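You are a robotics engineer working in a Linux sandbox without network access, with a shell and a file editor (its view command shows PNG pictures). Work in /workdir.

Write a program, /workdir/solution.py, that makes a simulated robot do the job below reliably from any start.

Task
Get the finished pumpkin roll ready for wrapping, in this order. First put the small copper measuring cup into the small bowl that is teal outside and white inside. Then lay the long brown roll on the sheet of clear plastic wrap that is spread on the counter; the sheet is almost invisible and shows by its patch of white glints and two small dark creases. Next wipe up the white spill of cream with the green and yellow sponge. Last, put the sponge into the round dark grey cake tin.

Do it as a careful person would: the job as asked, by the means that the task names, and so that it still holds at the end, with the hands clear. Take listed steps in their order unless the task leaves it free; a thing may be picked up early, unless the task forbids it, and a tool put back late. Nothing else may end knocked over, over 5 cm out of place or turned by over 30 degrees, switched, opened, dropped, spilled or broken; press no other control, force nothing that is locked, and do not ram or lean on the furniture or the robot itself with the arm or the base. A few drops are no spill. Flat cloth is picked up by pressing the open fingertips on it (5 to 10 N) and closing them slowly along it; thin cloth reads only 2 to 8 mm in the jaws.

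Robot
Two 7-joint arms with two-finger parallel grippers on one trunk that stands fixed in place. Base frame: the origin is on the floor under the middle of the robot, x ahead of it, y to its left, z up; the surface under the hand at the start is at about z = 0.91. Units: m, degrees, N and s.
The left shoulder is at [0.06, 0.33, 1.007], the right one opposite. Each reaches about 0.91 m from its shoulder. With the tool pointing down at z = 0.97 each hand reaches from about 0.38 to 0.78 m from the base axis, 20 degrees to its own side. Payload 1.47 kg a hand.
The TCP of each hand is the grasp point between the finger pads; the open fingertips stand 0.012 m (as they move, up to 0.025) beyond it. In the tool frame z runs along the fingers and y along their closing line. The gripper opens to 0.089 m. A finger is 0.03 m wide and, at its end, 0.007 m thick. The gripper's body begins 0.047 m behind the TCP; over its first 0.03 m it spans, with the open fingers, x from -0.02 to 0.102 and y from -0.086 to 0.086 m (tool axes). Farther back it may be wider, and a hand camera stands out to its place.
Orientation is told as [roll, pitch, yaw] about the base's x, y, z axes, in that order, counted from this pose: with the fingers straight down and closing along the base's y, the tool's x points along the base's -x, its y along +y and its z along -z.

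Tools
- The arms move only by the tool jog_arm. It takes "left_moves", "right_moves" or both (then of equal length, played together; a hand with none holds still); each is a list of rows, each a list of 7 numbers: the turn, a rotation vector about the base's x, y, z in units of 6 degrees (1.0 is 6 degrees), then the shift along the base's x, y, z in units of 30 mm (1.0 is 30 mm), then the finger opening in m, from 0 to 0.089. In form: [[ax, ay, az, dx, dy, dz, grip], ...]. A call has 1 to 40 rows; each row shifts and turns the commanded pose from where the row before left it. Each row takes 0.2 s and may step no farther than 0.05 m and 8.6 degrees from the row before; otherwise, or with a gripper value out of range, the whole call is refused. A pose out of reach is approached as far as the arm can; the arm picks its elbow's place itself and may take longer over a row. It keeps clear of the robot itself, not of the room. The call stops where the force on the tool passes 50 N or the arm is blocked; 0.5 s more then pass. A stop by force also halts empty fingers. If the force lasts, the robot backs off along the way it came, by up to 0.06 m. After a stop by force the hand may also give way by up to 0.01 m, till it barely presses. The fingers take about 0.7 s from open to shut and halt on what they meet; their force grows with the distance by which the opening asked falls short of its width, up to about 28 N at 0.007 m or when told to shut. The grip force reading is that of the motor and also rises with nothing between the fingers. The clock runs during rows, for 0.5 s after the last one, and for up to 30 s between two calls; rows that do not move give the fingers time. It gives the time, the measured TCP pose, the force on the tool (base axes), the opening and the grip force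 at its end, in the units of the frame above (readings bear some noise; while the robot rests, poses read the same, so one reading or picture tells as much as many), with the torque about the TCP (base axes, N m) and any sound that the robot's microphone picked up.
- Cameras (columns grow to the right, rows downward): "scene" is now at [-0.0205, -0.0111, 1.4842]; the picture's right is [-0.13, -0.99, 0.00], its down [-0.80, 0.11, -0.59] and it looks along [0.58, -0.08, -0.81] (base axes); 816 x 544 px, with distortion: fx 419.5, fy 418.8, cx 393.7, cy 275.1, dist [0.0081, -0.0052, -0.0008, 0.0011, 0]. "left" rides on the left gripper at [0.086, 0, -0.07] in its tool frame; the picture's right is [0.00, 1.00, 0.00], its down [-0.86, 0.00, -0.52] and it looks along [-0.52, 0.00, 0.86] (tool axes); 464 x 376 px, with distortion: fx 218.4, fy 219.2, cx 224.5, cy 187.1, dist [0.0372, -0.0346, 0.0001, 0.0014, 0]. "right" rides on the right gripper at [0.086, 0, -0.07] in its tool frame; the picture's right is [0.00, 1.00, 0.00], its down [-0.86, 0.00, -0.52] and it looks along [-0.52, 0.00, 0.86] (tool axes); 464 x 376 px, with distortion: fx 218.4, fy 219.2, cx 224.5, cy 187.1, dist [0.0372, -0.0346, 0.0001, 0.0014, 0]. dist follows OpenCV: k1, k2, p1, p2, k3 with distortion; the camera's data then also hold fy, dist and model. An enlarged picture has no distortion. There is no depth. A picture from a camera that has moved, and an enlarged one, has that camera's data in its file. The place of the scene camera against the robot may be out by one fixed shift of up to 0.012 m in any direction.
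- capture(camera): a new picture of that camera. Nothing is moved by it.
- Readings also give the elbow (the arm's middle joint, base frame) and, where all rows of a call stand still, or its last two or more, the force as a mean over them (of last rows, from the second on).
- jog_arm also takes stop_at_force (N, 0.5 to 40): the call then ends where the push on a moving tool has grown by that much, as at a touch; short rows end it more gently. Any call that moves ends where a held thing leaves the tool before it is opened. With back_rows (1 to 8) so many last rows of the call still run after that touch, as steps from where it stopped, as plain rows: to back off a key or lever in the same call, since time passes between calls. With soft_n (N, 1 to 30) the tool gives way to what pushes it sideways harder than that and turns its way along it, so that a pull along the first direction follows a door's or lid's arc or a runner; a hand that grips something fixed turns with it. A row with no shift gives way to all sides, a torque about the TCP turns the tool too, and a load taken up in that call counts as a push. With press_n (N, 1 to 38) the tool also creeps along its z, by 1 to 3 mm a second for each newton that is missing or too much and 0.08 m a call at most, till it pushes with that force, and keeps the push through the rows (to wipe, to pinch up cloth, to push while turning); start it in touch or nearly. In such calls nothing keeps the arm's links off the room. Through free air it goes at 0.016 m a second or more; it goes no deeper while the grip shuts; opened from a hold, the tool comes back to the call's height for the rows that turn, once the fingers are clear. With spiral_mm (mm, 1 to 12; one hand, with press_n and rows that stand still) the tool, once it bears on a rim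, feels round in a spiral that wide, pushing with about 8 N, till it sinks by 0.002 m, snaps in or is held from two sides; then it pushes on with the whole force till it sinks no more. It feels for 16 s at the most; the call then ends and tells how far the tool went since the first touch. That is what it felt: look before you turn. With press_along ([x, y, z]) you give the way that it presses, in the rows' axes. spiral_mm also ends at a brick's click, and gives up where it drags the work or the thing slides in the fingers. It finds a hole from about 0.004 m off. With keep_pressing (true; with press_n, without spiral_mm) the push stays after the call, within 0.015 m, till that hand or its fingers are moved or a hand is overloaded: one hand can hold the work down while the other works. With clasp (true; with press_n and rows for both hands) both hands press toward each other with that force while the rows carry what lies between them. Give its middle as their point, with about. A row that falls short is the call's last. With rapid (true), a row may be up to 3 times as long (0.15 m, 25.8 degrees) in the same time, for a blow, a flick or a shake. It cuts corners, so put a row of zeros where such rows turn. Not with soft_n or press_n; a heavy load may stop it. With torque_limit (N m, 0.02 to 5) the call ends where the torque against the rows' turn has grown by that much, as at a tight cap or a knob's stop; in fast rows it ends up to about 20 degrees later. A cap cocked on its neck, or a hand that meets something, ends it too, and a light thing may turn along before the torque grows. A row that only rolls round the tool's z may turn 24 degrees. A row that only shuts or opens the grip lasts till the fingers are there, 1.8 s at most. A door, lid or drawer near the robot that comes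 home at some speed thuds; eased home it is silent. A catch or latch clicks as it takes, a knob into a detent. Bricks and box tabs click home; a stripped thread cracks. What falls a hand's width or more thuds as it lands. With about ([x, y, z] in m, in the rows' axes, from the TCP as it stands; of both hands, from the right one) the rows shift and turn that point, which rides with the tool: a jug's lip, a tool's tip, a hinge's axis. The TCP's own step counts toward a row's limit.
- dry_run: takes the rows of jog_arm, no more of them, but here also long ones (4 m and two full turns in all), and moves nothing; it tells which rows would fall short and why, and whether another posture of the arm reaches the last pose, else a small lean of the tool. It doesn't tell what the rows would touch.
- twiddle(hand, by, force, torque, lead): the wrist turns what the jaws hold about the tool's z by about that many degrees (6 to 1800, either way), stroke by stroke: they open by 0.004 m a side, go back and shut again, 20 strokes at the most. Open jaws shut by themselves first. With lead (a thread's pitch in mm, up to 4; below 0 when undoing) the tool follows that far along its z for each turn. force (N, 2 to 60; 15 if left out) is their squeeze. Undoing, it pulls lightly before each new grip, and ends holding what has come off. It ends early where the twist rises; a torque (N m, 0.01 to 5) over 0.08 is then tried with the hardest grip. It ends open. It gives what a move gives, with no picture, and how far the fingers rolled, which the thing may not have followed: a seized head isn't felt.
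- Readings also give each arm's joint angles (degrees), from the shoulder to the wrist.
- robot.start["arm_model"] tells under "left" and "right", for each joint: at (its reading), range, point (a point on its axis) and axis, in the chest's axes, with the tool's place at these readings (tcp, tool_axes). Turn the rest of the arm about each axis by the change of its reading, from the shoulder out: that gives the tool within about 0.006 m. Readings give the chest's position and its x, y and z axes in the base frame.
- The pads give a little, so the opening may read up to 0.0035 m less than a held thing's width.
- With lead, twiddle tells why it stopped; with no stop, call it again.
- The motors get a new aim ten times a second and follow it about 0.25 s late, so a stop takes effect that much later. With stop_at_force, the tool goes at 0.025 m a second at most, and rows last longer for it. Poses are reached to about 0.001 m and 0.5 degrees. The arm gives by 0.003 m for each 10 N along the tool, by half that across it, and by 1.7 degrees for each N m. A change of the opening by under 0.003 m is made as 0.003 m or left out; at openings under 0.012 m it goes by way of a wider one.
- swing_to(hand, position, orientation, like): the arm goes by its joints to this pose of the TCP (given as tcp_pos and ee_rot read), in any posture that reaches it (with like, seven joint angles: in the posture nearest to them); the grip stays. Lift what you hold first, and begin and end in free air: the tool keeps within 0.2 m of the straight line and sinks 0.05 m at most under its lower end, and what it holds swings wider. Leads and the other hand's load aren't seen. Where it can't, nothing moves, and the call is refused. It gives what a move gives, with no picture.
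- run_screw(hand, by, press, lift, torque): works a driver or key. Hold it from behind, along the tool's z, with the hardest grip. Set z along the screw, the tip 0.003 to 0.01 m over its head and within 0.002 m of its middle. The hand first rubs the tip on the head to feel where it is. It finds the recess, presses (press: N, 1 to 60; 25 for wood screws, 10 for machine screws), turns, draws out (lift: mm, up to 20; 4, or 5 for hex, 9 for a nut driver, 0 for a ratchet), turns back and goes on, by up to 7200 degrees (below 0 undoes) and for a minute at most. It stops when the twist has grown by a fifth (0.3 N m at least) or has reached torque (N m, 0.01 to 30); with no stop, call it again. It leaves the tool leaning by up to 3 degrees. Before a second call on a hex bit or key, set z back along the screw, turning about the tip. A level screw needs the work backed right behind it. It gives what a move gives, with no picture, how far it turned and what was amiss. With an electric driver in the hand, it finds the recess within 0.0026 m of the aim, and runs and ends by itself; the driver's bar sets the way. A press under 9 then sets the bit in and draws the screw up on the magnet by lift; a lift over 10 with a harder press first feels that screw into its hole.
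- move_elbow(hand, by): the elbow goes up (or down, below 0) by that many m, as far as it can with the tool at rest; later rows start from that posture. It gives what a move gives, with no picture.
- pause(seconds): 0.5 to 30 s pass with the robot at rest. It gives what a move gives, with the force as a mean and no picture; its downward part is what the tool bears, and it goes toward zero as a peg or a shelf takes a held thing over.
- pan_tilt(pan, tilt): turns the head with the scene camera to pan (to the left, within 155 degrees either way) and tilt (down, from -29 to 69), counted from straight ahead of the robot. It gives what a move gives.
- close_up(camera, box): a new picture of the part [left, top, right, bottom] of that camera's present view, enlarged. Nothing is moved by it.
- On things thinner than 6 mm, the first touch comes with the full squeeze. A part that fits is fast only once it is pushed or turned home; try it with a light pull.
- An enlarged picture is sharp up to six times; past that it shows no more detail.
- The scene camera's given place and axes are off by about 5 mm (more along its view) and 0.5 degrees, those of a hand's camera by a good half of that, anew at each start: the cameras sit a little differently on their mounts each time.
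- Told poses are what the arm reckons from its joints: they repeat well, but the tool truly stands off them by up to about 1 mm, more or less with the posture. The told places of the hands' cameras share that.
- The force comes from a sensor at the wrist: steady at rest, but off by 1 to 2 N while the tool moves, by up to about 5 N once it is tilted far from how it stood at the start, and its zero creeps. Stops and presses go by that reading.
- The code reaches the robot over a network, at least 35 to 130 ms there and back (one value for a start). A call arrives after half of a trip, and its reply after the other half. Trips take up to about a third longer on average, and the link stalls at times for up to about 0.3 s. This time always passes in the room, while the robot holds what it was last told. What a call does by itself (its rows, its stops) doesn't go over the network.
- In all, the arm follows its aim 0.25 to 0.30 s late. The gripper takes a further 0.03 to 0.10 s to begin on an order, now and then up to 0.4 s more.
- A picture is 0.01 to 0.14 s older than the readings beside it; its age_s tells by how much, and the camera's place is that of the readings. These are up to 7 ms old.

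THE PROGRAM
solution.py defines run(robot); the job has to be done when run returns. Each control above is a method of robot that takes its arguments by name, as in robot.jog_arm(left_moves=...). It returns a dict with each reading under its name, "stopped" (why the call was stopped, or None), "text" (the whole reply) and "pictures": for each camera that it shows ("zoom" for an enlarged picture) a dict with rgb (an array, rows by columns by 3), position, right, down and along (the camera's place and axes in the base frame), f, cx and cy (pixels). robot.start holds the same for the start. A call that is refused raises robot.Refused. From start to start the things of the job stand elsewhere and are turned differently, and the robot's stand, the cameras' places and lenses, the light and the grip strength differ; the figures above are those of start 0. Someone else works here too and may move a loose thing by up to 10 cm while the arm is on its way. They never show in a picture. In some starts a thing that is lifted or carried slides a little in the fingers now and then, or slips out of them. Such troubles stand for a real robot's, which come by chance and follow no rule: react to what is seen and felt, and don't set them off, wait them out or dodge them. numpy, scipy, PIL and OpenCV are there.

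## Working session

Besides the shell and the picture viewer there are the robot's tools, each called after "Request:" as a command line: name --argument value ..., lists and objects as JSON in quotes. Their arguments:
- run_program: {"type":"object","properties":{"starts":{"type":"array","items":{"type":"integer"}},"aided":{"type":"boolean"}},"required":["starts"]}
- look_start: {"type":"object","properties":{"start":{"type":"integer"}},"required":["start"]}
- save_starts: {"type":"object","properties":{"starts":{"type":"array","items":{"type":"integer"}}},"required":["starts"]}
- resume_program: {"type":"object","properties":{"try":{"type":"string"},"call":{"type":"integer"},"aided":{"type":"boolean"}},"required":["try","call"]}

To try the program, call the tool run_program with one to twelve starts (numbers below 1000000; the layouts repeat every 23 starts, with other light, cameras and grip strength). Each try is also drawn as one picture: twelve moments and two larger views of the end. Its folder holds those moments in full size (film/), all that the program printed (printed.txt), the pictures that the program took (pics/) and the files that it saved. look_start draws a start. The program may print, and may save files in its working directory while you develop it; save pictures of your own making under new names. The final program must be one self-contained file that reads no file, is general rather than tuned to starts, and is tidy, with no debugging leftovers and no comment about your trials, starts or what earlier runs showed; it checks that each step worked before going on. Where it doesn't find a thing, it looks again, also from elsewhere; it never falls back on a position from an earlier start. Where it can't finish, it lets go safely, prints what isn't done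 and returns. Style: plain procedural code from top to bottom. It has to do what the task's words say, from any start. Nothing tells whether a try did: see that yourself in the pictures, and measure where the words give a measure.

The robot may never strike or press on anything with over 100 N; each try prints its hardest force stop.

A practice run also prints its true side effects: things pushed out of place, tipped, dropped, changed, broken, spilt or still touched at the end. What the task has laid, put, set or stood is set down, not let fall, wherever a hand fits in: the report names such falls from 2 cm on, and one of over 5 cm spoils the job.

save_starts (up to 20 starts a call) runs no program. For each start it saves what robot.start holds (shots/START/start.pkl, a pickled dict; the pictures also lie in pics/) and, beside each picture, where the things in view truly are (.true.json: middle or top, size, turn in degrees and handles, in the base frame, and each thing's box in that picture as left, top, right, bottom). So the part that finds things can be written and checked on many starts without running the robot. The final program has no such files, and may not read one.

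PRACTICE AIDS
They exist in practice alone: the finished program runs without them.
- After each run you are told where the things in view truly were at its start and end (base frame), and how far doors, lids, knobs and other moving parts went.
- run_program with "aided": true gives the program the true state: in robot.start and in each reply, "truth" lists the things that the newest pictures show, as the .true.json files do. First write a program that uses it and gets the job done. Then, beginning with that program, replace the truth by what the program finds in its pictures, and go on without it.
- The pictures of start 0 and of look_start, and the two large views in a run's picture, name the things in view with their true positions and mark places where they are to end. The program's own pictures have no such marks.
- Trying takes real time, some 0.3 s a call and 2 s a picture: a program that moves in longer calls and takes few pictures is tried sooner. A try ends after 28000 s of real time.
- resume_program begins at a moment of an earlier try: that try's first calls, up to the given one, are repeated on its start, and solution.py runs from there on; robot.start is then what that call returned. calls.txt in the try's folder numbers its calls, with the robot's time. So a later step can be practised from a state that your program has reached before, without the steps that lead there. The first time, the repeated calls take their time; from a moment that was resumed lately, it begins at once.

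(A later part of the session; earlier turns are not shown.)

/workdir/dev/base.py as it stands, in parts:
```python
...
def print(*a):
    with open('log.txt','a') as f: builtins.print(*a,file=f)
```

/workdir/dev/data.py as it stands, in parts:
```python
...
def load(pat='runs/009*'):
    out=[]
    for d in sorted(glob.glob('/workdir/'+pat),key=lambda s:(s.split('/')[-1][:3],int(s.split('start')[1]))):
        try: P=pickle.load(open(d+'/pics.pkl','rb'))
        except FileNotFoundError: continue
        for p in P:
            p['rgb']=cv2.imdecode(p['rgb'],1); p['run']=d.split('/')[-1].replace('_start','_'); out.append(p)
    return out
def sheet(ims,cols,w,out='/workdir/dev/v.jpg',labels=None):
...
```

View /workdir/dev/v.jpg

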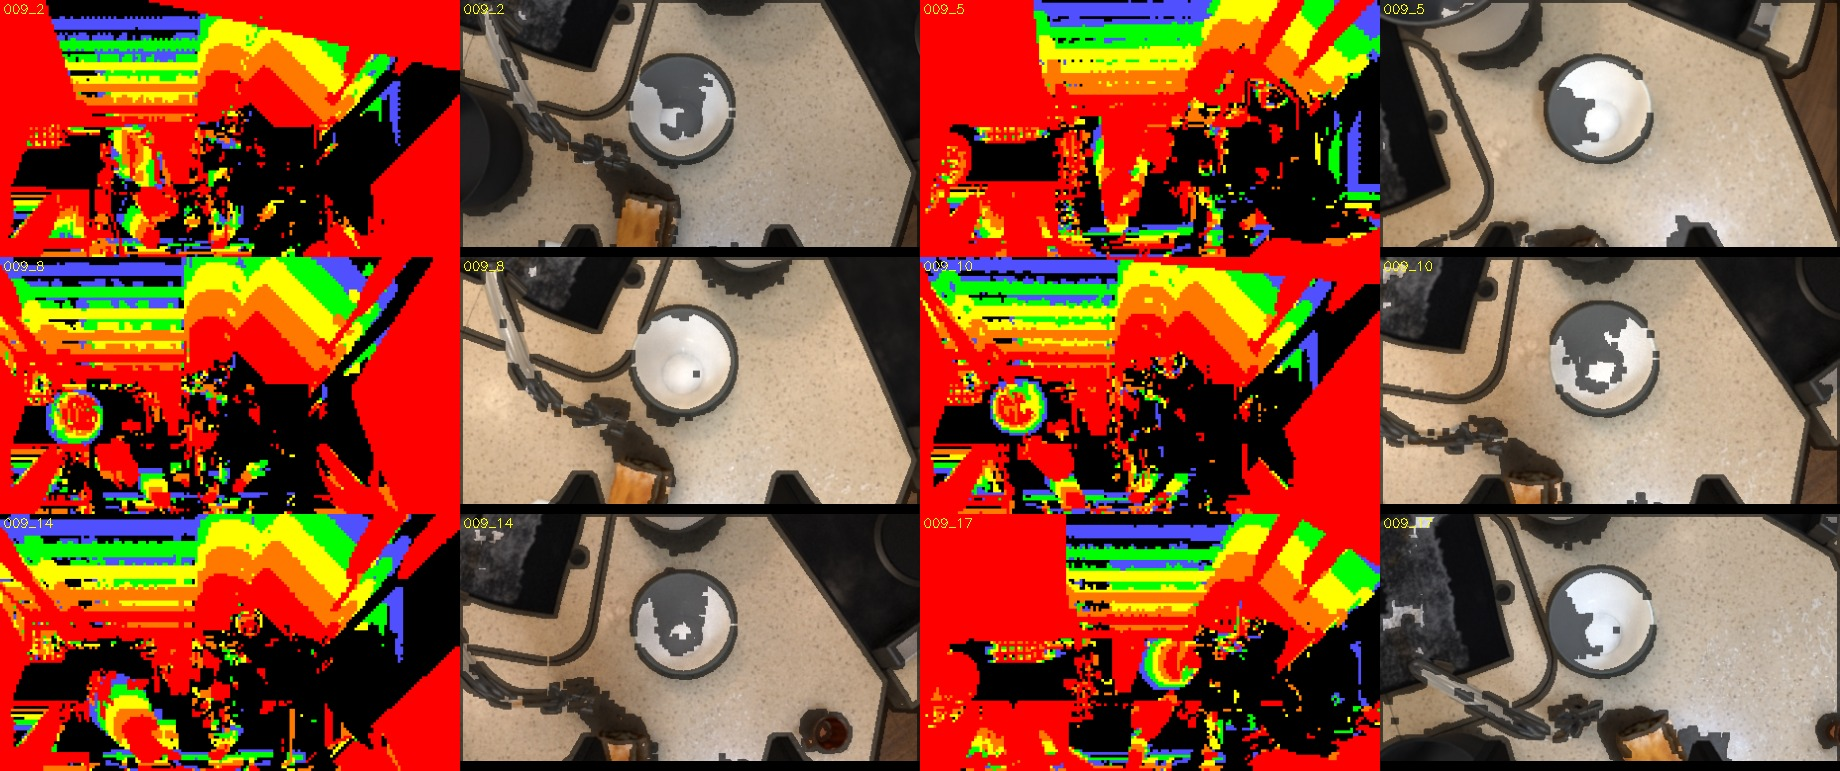

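```bash
cd /workdir; ls; ls dev runs; cat dev/collect.py; cat dev/geo.py; cat dev/data.py
```

```text
dev
pics
runs
shots
solution.py
start0
dev:
base.py
carve.py
collect.py
data.py
geo.py
gl.py
gl2.py
kin.py
m0.jpg
m1.jpg
m2.jpg
m3.jpg
mont.py
sheet.py
stats.py
tab.py
v.jpg
v.png

runs:
003_start0
004_start0
005_start0
006_start0
006_start1
006_start2
006_start4
007_start0
007_start1
007_start4
007_start9
009_start1
009_start10
009_start12
009_start14
009_start17
009_start2
009_start20
009_start5
009_start6
009_start8
import numpy as np, cv2, pickle, json
from scipy.spatial.transform import Rotation as Rot
DOWN=np.diag([-1.,1,-1]); SIDE={'left':1,'right':-1}; TOP=.91
SH={'left':np.array([.06,.33]),'right':np.array([.06,-.33])}
aim={}; now={}; LOG=[]; PICS=[]
def log(*a): open('log.txt','a').write(' '.join(str(x) for x in a)+'\n')
def axes(yaw,lean): return Rot.from_euler('yz',[lean,yaw+180],degrees=True).as_matrix()@DOWN
def meas(h): return np.array(now[h+'_tcp_pos']), Rot.from_euler('xyz',now[h+'_ee_rot'],degrees=True).as_matrix()@DOWN
def move(robot,h,p,yaw,lean,tag=''):
    a=aim[h]; p=np.array(p,float)
    n=int(np.ceil(max(np.linalg.norm(p-a['p'])/.04,np.hypot(yaw-a['yaw'],lean-a['lean'])/8,1)))
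    rows=[]; R=a['R']
    for k in range(1,n+1):
        Rn=axes(a['yaw']+(yaw-a['yaw'])*k/n,a['lean']+(lean-a['lean'])*k/n)
        rows.append([*map(float,Rot.from_matrix(Rn@R.T).as_rotvec(degrees=True)/6),*map(float,(p-a['p'])/n/.03),.089]); R=Rn
    d=robot.dry_run(**{h+'_moves':rows[:40]})
    if 'every' not in d['text']: log('DRY',tag,np.round(p,3),round(yaw),round(lean),d['text']); return False
    for i in range(0,n,40):
        r=robot.jog_arm(**{h+'_moves':rows[i:i+40]}); now.update(r)
    a.update(p=p,yaw=yaw,lean=lean,R=R)
    m,Rm=meas(h)
    log(tag,h,np.round(p,3),round(yaw),round(lean),'err',np.round((m-p)*1e3,1),round(np.degrees(Rot.from_matrix(Rm@R.T).magnitude()),1),r[h+'_joint angles'],r[h+'_elbow'],r['stopped'],r['time'])
    if np.linalg.norm(m-p)>.003: a['p']=m; a['R']=Rm
    return True
def snap(robot,cam,tag,box=None):
    r=robot.capture(camera=cam) if box is None else robot.close_up(camera=cam,box=box)
    p=dict(r['pictures'][cam if box is None else 'zoom']); p['rgb']=cv2.imencode('.png',p['rgb'])[1]
    p.update(tag=tag,cam=cam,truth=r['truth']); PICS.append(p)
    for t in r['truth']:
        o=TR.get(t['name'])
        if o and np.linalg.norm(np.subtract(o['centre'],t['centre']))>.01: log('MOVED',t['name'],o['centre'],t['centre'],tag)
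        TR[t['name']]=t
TR={}
def look(robot,h,xy,height,tag,dy=0):
    d=np.array(xy[:2])-SH[h]; az=np.degrees(np.arctan2(d[1],d[0])); r=np.linalg.norm(d)
    yaw=az+dy; lean=float(np.clip((r-.33)*120,0,31))
    R=axes(yaw,lean); ray=R@np.array([-np.sin(np.radians(15)),0,np.cos(np.radians(15))])
    cam=np.array([xy[0],xy[1],TOP])-ray*height/abs(ray[2])
    return move(robot,h,cam-R@np.array([.086,0,-.07]),yaw,lean,tag)
def run(robot):
    now.update(robot.start)
    for t in robot.start['truth']: TR[t['name']]=t
    for h in SIDE:
        p,R=meas(h); dz=max(0,1.3-p[2])
        now.update(robot.jog_arm(**{h+'_moves':[[0,0,0,0,0,dz/4/.03,.089]]*4}))
    for h in SIDE:
        R=axes(0,10); p=[.42,.36*SIDE[h],1.33]
        r=robot.swing_to(hand=h,position=p,orientation=[float(v) for v in Rot.from_matrix(R@DOWN).as_euler('xyz',degrees=True)],like=[0,-20,0,80,0,100,0]); now.update(r)
        log('swing',h,r[h+'_tcp_pos'],r[h+'_ee_rot'],r[h+'_joint angles'],r['stopped'],r['time'])
        aim[h]=dict(p=np.array(p),R=R,yaw=0,lean=10)
    for c in ('scene','left','right'): snap(robot,c,'survey')
    snap(robot,'right','surveyz',[116,20,348,230])
    get=lambda n:[t for k,t in TR.items() if n in k][0]['centre']
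    h='right'
    look(robot,h,get('wrap'),.42,'wrap'); snap(robot,h,'wrap'); snap(robot,h,'wrapz',[100,20,350,230])
    look(robot,h,get('cup'),.36,'cup'); snap(robot,h,'cup')
    look(robot,h,get('cup'),.22,'cup'); snap(robot,h,'cup')
    look(robot,h,get('cup'),.38,'cup')
    look(robot,h,get('cereal'),.38,'bowl'); snap(robot,h,'bowl')
    look(robot,h,get('roll'),.38,'roll'); snap(robot,h,'roll')
    sp=np.array(get('roll'))+[-.035,.14,0]
    if sp[1]>-.2:
        move(robot,h,[.42,-.36,1.33],0,10,'park'); h='left'
    look(robot,h,sp,.36,'spill'); snap(robot,h,'spill'); snap(robot,h,'spillz',[150,60,300,182])
    look(robot,h,get('sponge'),.36,'sponge'); snap(robot,h,'sponge')
    look(robot,h,get('tin'),.40,'tin'); snap(robot,h,'tin')
    pickle.dump(PICS,open('pics.pkl','wb'))
import numpy as np, cv2
TOP=.91
def project(pic, points):
    d = points - pic['position']
    depth = np.maximum(d @ pic['along'], 1e-3)
    x, y = d @ pic['right'] / depth, d @ pic['down'] / depth
    k1, k2, p1, p2, k3 = pic.get('dist', np.zeros(5))
    r2 = np.minimum(x * x + y * y, 2.5)
    g = 1 + r2 * (k1 + r2 * (k2 + r2 * k3))
    u = (x * g + 2 * p1 * x * y + p2 * (r2 + 2 * x * x)) * pic['f'] + pic['cx']
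    v = (y * g + 2 * p2 * x * y + p1 * (r2 + 2 * y * y)) * pic.get('fy', pic['f']) + pic['cy']
    return u.astype(np.float32), v.astype(np.float32)
def plan(pic,z,c,half,cell):
    t=np.arange(-half,half+cell/2,cell)
    X,Y=np.meshgrid(c[0]+t,c[1]+t,indexing='ij')
    u,v=project(pic,np.dstack([X,Y,np.full_like(X,z)]))
    return cv2.remap(pic['rgb'],u,v,cv2.INTER_LINEAR),X,Y
def on_plane(pic, pixels, z):
    K = np.array([[pic['f'], 0, pic['cx']], [0, pic.get('fy', pic['f']), pic['cy']], [0, 0, 1]])
    xy = cv2.undistortPoints(np.asarray(pixels, float).reshape(-1, 1, 2), K, pic.get('dist', np.zeros(5)))[:, 0]
    rays = pic['along'] + xy[:, :1] * pic['right'] + xy[:, 1:] * pic['down']
    return (pic['position'] + rays * (z - pic['position'][2]) / np.minimum(rays[:, 2:], -1e-3))[:, :2]
import pickle,glob,cv2,numpy as np
def load(pat='runs/009*'):
    out=[]
    for d in sorted(glob.glob('/workdir/'+pat),key=lambda s:(s.split('/')[-1][:3],int(s.split('start')[1]))):
        try: P=pickle.load(open(d+'/pics.pkl','rb'))
        except FileNotFoundError: continue
        for p in P:
            p['rgb']=cv2.imdecode(p['rgb'],1); p['run']=d.split('/')[-1].replace('_start','_'); out.append(p)
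    return out
def sheet(ims,cols,w,out='/workdir/dev/v.jpg',labels=None):
    R=[]
    for k,im in enumerate(ims):
        if im.ndim==2: im=np.dstack([im]*3)
        im=np.ascontiguousarray(np.clip(im,0,255).astype(np.uint8)[...,::-1]); im=cv2.resize(im,(w,int(im.shape[0]*w/im.shape[1])),interpolation=cv2.INTER_AREA)
        if labels: cv2.putText(im,str(labels[k]),(3,13),0,.42,(0,255,255),1)
        R.append(im)
    H=max(i.shape[0] for i in R); n=-(-len(R)//cols); W=np.zeros((n*H,cols*w,3),np.uint8)
    for k,i in enumerate(R): W[k//cols*H:k//cols*H+i.shape[0],k%cols*w:k%cols*w+w]=i
    cv2.imwrite(out,W,[1,92])
```

View /workdir/start0/pics/000_scene.png

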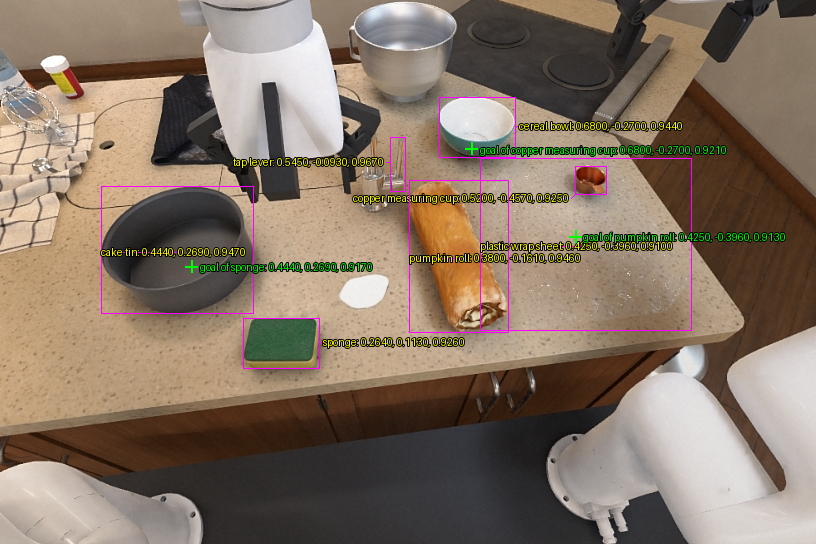

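```bash
cd /workdir/dev; cat tab.py; python tab.py | head -40; cat gl2.py; python -c "
from data import *
P=load()
S=[p for p in P if p['tag']=='survey']
sheet([p['rgb'] for p in S[:18]],3,520,labels=[p['run']+p['cam'] for p in S[:18]])
print(S[0].keys()); print(S[0]['truth'][0])
"
```

```text
import pickle, json, numpy as np
for s in range(40):
    d=pickle.load(open(f'shots/{s}/start.pkl','rb'))
    T={}
    for c in ['scene','left','right']:
        for t in json.load(open(f'shots/{s}/pics/000_{c}.true.json'))['things']:
            T.setdefault(t['name'],t)
    print('---',s,'L',d['left_tcp_pos'],d['left_ee_rot'],'R',d['right_tcp_pos'],d['right_ee_rot'],d['head pan, tilt'],d['pictures']['scene']['position'],d['chest position'])
    if s<23:
      for n,t in T.items():
        print('   ',n[:14].ljust(14),t['centre'],t.get('size',''),t.get('yaw',''),t.get('own_corners',t.get('corners','')) if 'sponge' not in n else '', t.get('top_z',''),t.get('lies_open',''))
from data import *; from geo import *
P=load()
def feats(rgb):
    l=np.log(rgb.astype(np.float32)+8); f=np.dstack([l[...,0]-l[...,1],l[...,2]-l[...,1],l[...,1]])
    m=(f[...,0]>.03)&(f[...,0]<.3)&(f[...,1]>-.45)&(f[...,1]<-.08)&(f[...,2]>4.5)
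    return f-np.median(f[m],0)
def glints(p):
    rgb=p['rgb']; B=np.log(rgb[...,2].astype(np.float32)+8)
    T=B-np.log(cv2.medianBlur(rgb,9)[...,2].astype(np.float32)+8)
    f=feats(cv2.medianBlur(rgb,5))
    bare=(abs(f[...,0]+.02)<.13)&(abs(f[...,1]-.03)<.2)&(abs(f[...,2])<.45)
    bare=cv2.erode(bare.astype(np.uint8),np.ones((13,13)))>0
    sd=1.48*np.median(abs(T[bare]))
    g=(T>max(.10,4.5*sd))&bare
    n,_,st,c=cv2.connectedComponentsWithStats(g.astype(np.uint8))
    return on_plane(p,c[1:],TOP) if n>1 else np.zeros((0,2))
ims=[];lab=[]
for run in sorted(set(p['run'] for p in P)):
  for sel in ([('wrapz','right')],[('survey','right'),('survey','left')],[('survey','scene')]):
    v=np.zeros((200,400,3),np.uint8); px=lambda q:np.c_[(0.9-q[:,1])*200,(1.0-q[:,0])*200].astype(np.int32)
    for p in P:
        if p['run']==run and (p['tag'],p['cam']) in sel:
            for q in px(glints(p)): cv2.circle(v,(int(q[0]),int(q[1])),0,(255,255,255),-1)
        if p['run']==run and p['tag']=='wrapz':
            w=[t for t in p['truth'] if 'wrap' in t['name']]; W=np.array(w[0]['own_corners'])
    cv2.polylines(v,[px(W)],True,(255,0,0),1); ims.append(v); lab.append(run+str(sel[0]))
sheet(ims,6,320,labels=lab)
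dict_keys(['position', 'right', 'down', 'along', 'f', 'cx', 'cy', 'fy', 'dist', 'model', 'age_s', 'rgb', 'tag', 'cam', 'truth', 'run'])
{'name': 'copper measuring cup', 'centre': [0.433, -0.484, 0.925], 'size': [0.074, 0.056, 0.03], 'yaw': -7.0, 'tilt': 0, 'foot_top_z': [0.91, 0.94]}Traceback (most recent call last):
  File "/workdir/dev/tab.py", line 3, in <module>
    d=pickle.load(open(f'shots/{s}/start.pkl','rb'))
                  ~~~~^^^^^^^^^^^^^^^^^^^^^^^^^^^^^
FileNotFoundError: [Errno 2] No such file or directory: 'shots/0/start.pkl'
```

View /workdir/dev/v.jpg

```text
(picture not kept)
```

```bash
cd /workdir; grep -h MOVED runs/009*/log.txt; cat runs/009_start2/log.txt | cut -c1-150; python - <<'E'
import json,numpy as np
for s in range(23):
    T={}
    for ss in (s,s+23):
      if ss>=40: continue
      for c in ['scene','left','right']:
        for t in json.load(open(f'shots/{ss}/pics/000_{c}.true.json'))['things']: T.setdefault(t['name'],t)
    g=lambda n:([t for k,t in T.items() if n in k] or [None])[0]
    o=np.array(g('roll')['centre'][:2])-[.38,-.161] if g('roll') else np.zeros(2)
    f=lambda t:('%.3f %.3f %4.0f'%(*(np.array(t['centre'][:2])-o),t.get('yaw',0))) if t else '-'
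    print(s,np.round(o,2),'cup',f(g('cup')),'bowl',f(g('cereal')),'sp',f(g('sponge')),'tin',f(g('tin')), g('tin') and g('tin').get('size'), g('cereal') and g('cereal').get('size'))
E
```

```text
swing left [0.4201, 0.3598, 1.3298] [-0.2, 10.0, 180.0] [2.1, -9.7, -5.7, 65.8, -0.6, 113.9, -3.9] None 6.2
swing right [0.4197, -0.3598, 1.3303] [-0.1, 10.1, 179.7] [-3.1, -9.8, -1.9, 65.9, 0.7, 113.9, -4.4] None 10.0
wrap right [ 0.42  -0.395  1.253] -10 5 err [-0.3  0.3  0. ] 0.1 [-5.6, -15.5, -3.4, 85.7, -1.2, 104.8, 1.0] [0.032, -0.3301, 1.3027] None 11.6
cup right [ 0.394 -0.414  1.198] -14 1 err [-0.  -0.2 -0.7] 0.1 [-7.1, -21.4, -4.9, 99.9, -2.0, 100.2, 2.1] [0.002, -0.3271, 1.299] None 12.8
cup right [ 0.361 -0.405  1.058] -14 1 err [-0.4  0.2 -0.2] 0.2 [-9.3, -34.4, -3.5, 133.1, -2.2, 80.0, 2.3] [-0.0609, -0.3129, 1.278] None 14.3
cup right [ 0.399 -0.415  1.218] -14 1 err [ 0.1  0.3 -0.4] 0.1 [-8.7, -18.8, -3.8, 94.2, -1.4, 103.3, 1.4] [0.0149, -0.327, 1.3009] None 16.0
bowl right [ 0.499 -0.199  1.186] 17 31 err [-1.   0.1  0.5] 0.4 [4.8, -25.9, 9.0, 117.5, 5.9, 57.3, -4.3] [-0.022, -0.329, 1.2931] None 18.1
roll right [ 0.375 -0.164  1.214] 28 4 err [-0.6  0.2  0.6] 0.2 [9.5, -21.0, 12.9, 96.6, 5.1, 99.9, -5.0] [0.0021, -0.3279, 1.2991] None 19.7
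park right [ 0.42 -0.36  1.33] 0 10 err [ 0.2 -0.1  0.4] 0.1 [-2.1, -9.4, -2.6, 65.4, 0.5, 114.1, -4.5] [0.064, -0.3332, 1.305] None 21.8
spill left [0.305 0.028 1.181] -51 15 err [-0.4 -0.3  0.6] 0.2 [18.3, -28.9, 22.1, 110.6, 13.7, 82.2, -11.8] [-0.04, 0.3421, 1.2871] None 24.6
sponge left [0.308 0.25  1.2  ] -18 0 err [-0.3  0.3  0.3] 0.3 [6.5, -34.9, 6.1, 108.5, 3.7, 106.4, -5.1] [-0.065, 0.3391, 1.277] None 26.7
tin left [0.427 0.206 1.221] -19 14 err [ 0.7 -0.9 -0.2] 0.3 [6.5, -23.1, 8.4, 101.2, 4.4, 87.7, -3.8] [-0.0079, 0.33, 1.297] None 28.3
0 [0. 0.] cup 0.520 -0.457 -178 bowl 0.680 -0.270  -90 sp 0.264 0.113    0 tin 0.444 0.269   86 [0.21, 0.207, 0.075] [0.15, 0.148, 0.068]
1 [0. 0.] cup 0.433 -0.484   -7 bowl 0.680 -0.270  -90 sp 0.280 0.093    0 tin 0.309 0.329  -20 [0.21, 0.207, 0.075] [0.15, 0.148, 0.068]
2 [0. 0.] cup 0.391 -0.413  128 bowl 0.640 -0.157 -179 sp 0.298 0.253    0 tin 0.485 0.186   98 [0.21, 0.207, 0.075] [0.15, 0.148, 0.068]
3 [0.   0.05] cup 0.543 -0.302   80 bowl 0.680 -0.270  -90 sp 0.373 0.112    0 tin 0.361 0.314   19 [0.21, 0.207, 0.075] [0.15, 0.148, 0.068]
4 [0. 0.] cup 0.511 -0.330   21 bowl 0.700 -0.421   76 sp 0.259 0.232    0 tin 0.449 0.375   12 [0.21, 0.207, 0.075] [0.15, 0.148, 0.068]
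5 [ 0.05 -0.35] cup 0.279 -0.417 -170 bowl 0.680 -0.270  -90 sp 0.268 0.321    0 tin 0.464 0.294    0 [0.21, 0.207, 0.075] [0.15, 0.148, 0.068]
6 [0.   0.05] cup 0.512 -0.518  105 bowl 0.680 -0.270  -90 sp 0.267 0.178    0 tin 0.460 0.342  166 [0.21, 0.207, 0.075] [0.15, 0.148, 0.068]
7 [0. 0.] cup 0.448 -0.394  -36 bowl 0.657 -0.142   71 sp 0.264 0.171    0 tin 0.495 0.302  160 [0.21, 0.207, 0.075] [0.15, 0.148, 0.068]
8 [0.   0.05] cup 0.328 -0.364 -165 bowl 0.665 -0.148  -83 sp 0.255 0.105    0 tin 0.448 0.368  -86 [0.21, 0.207, 0.075] [0.15, 0.148, 0.068]
9 [0. 0.] cup 0.549 -0.528  158 bowl 0.689 -0.156  178 sp 0.294 0.193    0 tin 0.499 0.216  -78 [0.21, 0.207, 0.075] [0.15, 0.148, 0.068]
10 [0. 0.] cup 0.250 -0.317  151 bowl 0.686 -0.225  -90 sp 0.244 0.203    0 tin 0.489 0.331 -116 [0.21, 0.207, 0.075] [0.15, 0.148, 0.068]
11 [0. 0.] cup 0.486 -0.498   42 bowl 0.704 -0.420   13 sp 0.297 0.192    0 tin 0.508 0.198  105 [0.21, 0.207, 0.075] [0.15, 0.148, 0.068]
12 [0. 0.] cup 0.405 -0.532   21 bowl 0.680 -0.270  -90 sp 0.445 0.083    0 tin 0.433 0.357  116 [0.21, 0.207, 0.075] [0.15, 0.148, 0.068]
13 [0.  0.1] cup 0.534 -0.495 -178 bowl 0.680 -0.270  -90 sp 0.249 0.218    0 tin 0.470 0.170  -90 [0.21, 0.207, 0.075] [0.15, 0.148, 0.068]
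14 [0. 0.] cup 0.560 -0.474  125 bowl 0.686 -0.216 -177 sp 0.300 0.100    0 tin 0.343 0.266  178 [0.21, 0.207, 0.075] [0.15, 0.148, 0.068]
15 [0. 0.] cup 0.391 -0.361  155 bowl 0.680 -0.115  -95 sp 0.281 0.195    0 tin 0.479 0.306   86 [0.21, 0.207, 0.075] [0.15, 0.148, 0.068]
16 [0.  0.1] cup 0.338 -0.517  -64 bowl 0.680 -0.270  -90 sp 0.261 0.129    0 tin 0.493 0.236  112 [0.21, 0.207, 0.075] [0.15, 0.148, 0.068]
17 [ 0.  -0.4] cup 0.368 -0.465  141 bowl 0.667 -0.142  -99 sp 0.241 0.267    0 tin 0.497 0.180  167 [0.21, 0.207, 0.075] [0.15, 0.148, 0.068]
18 [0.   0.05] cup 0.402 -0.501 -179 bowl 0.667 -0.139   22 sp 0.247 0.247    0 tin 0.475 0.281  -83 [0.21, 0.207, 0.075] [0.15, 0.148, 0.068]
19 [0. 0.] cup 0.467 -0.529 -117 bowl 0.680 -0.270  -90 sp 0.242 0.147    0 tin 0.505 0.215 -163 [0.21, 0.207, 0.075] [0.15, 0.148, 0.068]
20 [0. 0.] cup 0.465 -0.529  100 bowl 0.680 -0.270  -90 sp 0.278 0.224    0 tin 0.424 0.410   -2 [0.21, 0.207, 0.075] [0.15, 0.148, 0.068]
21 [0.  0.1] cup 0.545 -0.404  -82 bowl 0.680 -0.270  -90 sp 0.463 0.071    0 tin 0.464 0.369  -51 [0.21, 0.207, 0.075] [0.15, 0.148, 0.068]
22 [0.  0.1] cup 0.498 -0.523  149 bowl 0.680 -0.270  -90 sp 0.256 0.283    0 tin 0.500 0.243   75 [0.21, 0.207, 0.075] [0.15, 0.148, 0.068]
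```

```bash
cd /workdir/dev; python -c "
from data import *
P=load()
S=[p for p in P if p['run'] in ('009_2','009_5','009_10') and p['tag'] in ('cup','bowl','roll','spill','sponge','tin','wrapz')]
sheet([p['rgb'] for p in S],6,300,labels=[p['run']+p['tag'] for p in S])
"
```

```text
(no output)
```

View /workdir/dev/v.jpg

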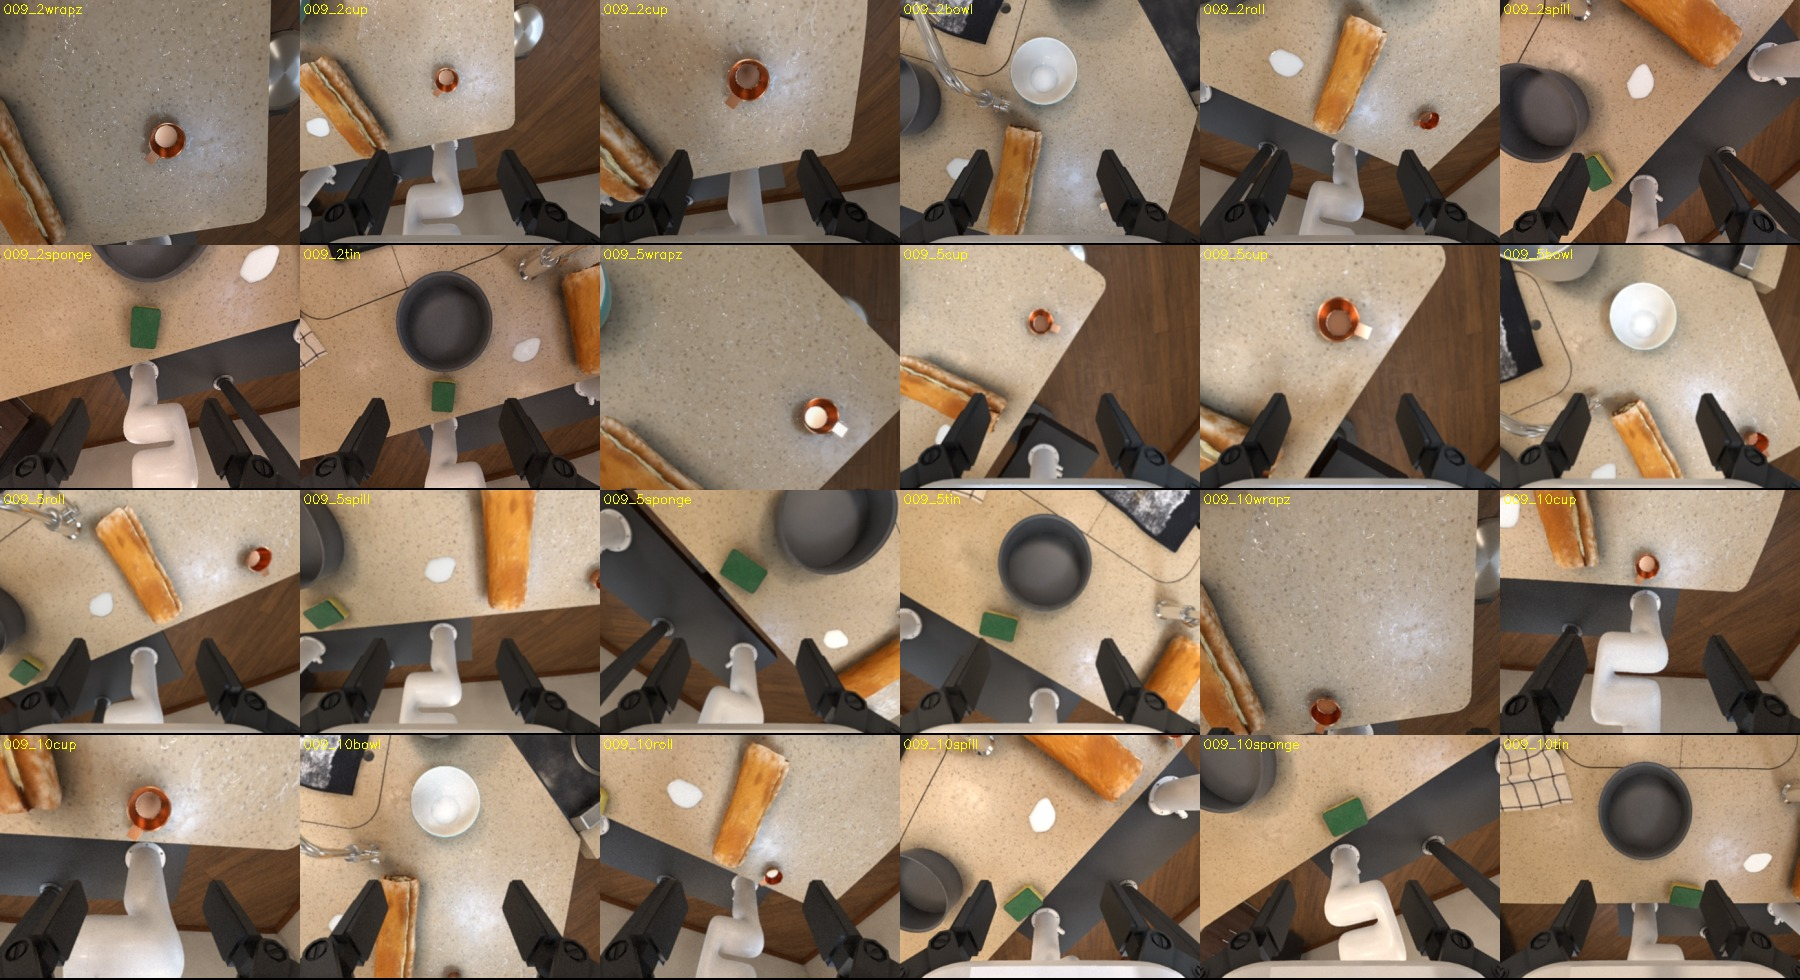

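```bash
cd /workdir; ls runs/006_start2 runs/006_start2/pics; head -c 2500 runs/006_start2/printed.txt; head -30 runs/006_start2/calls.txt | cut -c1-200; cat runs/009_start2/pics/$(ls runs/009_start2/pics | grep json | sed -n 5p)
```

```text
runs/006_start2:
calls.txt
film
film.png
pics
printed.txt
solution.py

runs/006_start2/pics:
000_left.json
000_left.png
000_right.json
000_right.png
000_scene.json
000_scene.png
009_scene.json
009_scene.png
011_scene.json
011_scene.png
013_scene.json
013_scene.png
015_scene.json
015_scene.png
017_scene.json
017_scene.png
018_zoom.json
018_zoom.png
019_right.json
019_right.png
021_scene.json
021_scene.png
029_zoom.json
029_zoom.png
down t 10.1 [0.3807, -0.1615, 0.9435] [0.2, 11.9, 4.9] F [0.3, -0.1, 1.5] T [0.01, 0.0, -0.02] w 0.0887 0.1 stopped in row 20 (right hand): the force on the tool changed by as much as was asked; the commanded pose now lies on the row's line, as far along as the tool got
g 0.066 t 12.0 [0.3806, -0.1601, 0.9459] [0.1, 12.0, 4.8] F [0.8, -0.4, 3.5] T [0.04, -0.01, -0.01] w 0.0679 6.5 None
up t 13.6 [0.3787, -0.1616, 0.972] [-0.5, 12.3, 4.6] F [0.3, 0.0, -6.9] T [0.04, 0.0, 0.0] w 0.0667 2.9 None
    [([0.378, -0.163, 0.955], [0.944, 0.965, 0.95, 0.952], 1.008)]
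up t 15.2 [0.3801, -0.1609, 1.0034] [0.2, 11.8, 4.8] F [-0.2, -0.1, -0.3] T [0.01, -0.01, -0.01] w 0.0655 0.1 stopped in row 6 (right hand): the held thing left the tool; the commanded pose is now the measured one
    [([0.378, -0.161, 0.946], [0.946, 0.932, 0.951, 0.954], 0.992)]
up t 17.1 [0.3802, -0.161, 1.0346] [0.2, 11.9, 4.8] F [0.4, -0.1, -0.1] T [0.02, 0.07, -0.01] w 0.0655 0.1 None
    [([0.378, -0.162, 0.946], [0.946, 0.932, 0.951, 0.954], 0.992)]
    t 21.7 [0.3802, -0.1611, 1.0345] [0.2, 11.9, 4.8] F [0.3, -0.2, -0.2] T [0.04, 0.05, -0.01] w 0.0655 0.0 None
    [([0.378, -0.162, 0.946], [0.946, 0.932, 0.951, 0.954], 0.992)]
    t 26.4 [0.3802, -0.1611, 1.0345] [0.2, 11.9, 4.8] F [0.4, -0.1, -0.1] T [0.03, 0.07, -0.01] w 0.0655 0.0 None
    [([0.378, -0.162, 0.946], [0.946, 0.932, 0.951, 0.954], 0.992)]
over t 30.4 [0.4254, -0.3965, 1.0342] [-0.3, 12.3, -4.9] F [-0.1, -0.3, 0.2] T [0.04, -0.03, -0.01] w 0.0655 0.1 None
    [([0.378, -0.162, 0.946], [0.946, 0.932, 0.951, 0.954], 0.992)]
dn t 32.9 [0.425, -0.3957, 0.9849] [0.0, 11.8, -5.3] F [0.1, -0.3, 0.0] T [0.04, 0.01, -0.01] w 0.0655 0.1 None
dn t 34.1 [0.425, -0.3953, 0.9697] [0.0, 11.9, -4.8] F [0.2, -0.1, -0.1] T [0.01, 0.04, 0.0] w 0.0655 0.0 None
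dn t 35.1 [0.425, -0.3964, 0.9603] [0.0, 11.9, -4.8] F [0.4, -0.2, 1.2] T [-0.01, 0.03, -0.01] w 0.0655 0.0 None
dn t 36.1 [0.4253, -0.3958, 0.9487] [-0.1, 12.4, -5.2] F [0.3, -0.1, 0.1] T [0.01, 0.03, 0.0] w 0.0655 0.0 None
open t 37.5 [0.4252, -0.3959, 0.9487] [0.4, 11.8, -5.1] F [0.1, -0.4, 0.0] T [0.06, 0.02, -0.02] w 0.0884 0.1 None
up t 40.7 [0.3954, -0.396, 1.2001] [0.0, 11.9, -5.2] F [0.4, -0.3, -0.2] T [0.06, 0.05, -0.01] w 0.0884 0.1 None
1 2.6 s jog_arm
2 4.2 s jog_arm
3 5.6 s jog_arm
4 10.1 s jog_arm
5 12.0 s jog_arm
6 13.6 s jog_arm
7 13.7 s capture
8 15.2 s jog_arm
9 15.3 s capture
10 17.1 s jog_arm
11 17.2 s capture
12 21.7 s pause
13 21.8 s capture
14 26.4 s pause
15 26.4 s capture
16 26.5 s close_up
17 26.6 s capture
18 30.4 s jog_arm
19 30.4 s capture
20 32.9 s jog_arm
21 34.1 s jog_arm
22 35.1 s jog_arm
23 36.1 s jog_arm
24 37.5 s jog_arm
25 40.7 s jog_arm
26 40.7 s close_up
{"position": [0.4933, 0.3589, 1.4133], "right": [0.0004, -1.0, -0.004], "down": [-0.9327, -0.0019, 0.3605], "along": [-0.3605, 0.0037, -0.9327], "f": 218.4, "cx": 224.5, "cy": 187.1, "fy": 219.2, "dist": [0.0372, -0.0346, 0.0001, 0.0014, 0], "model": "radial", "age_s": 0.024}
```

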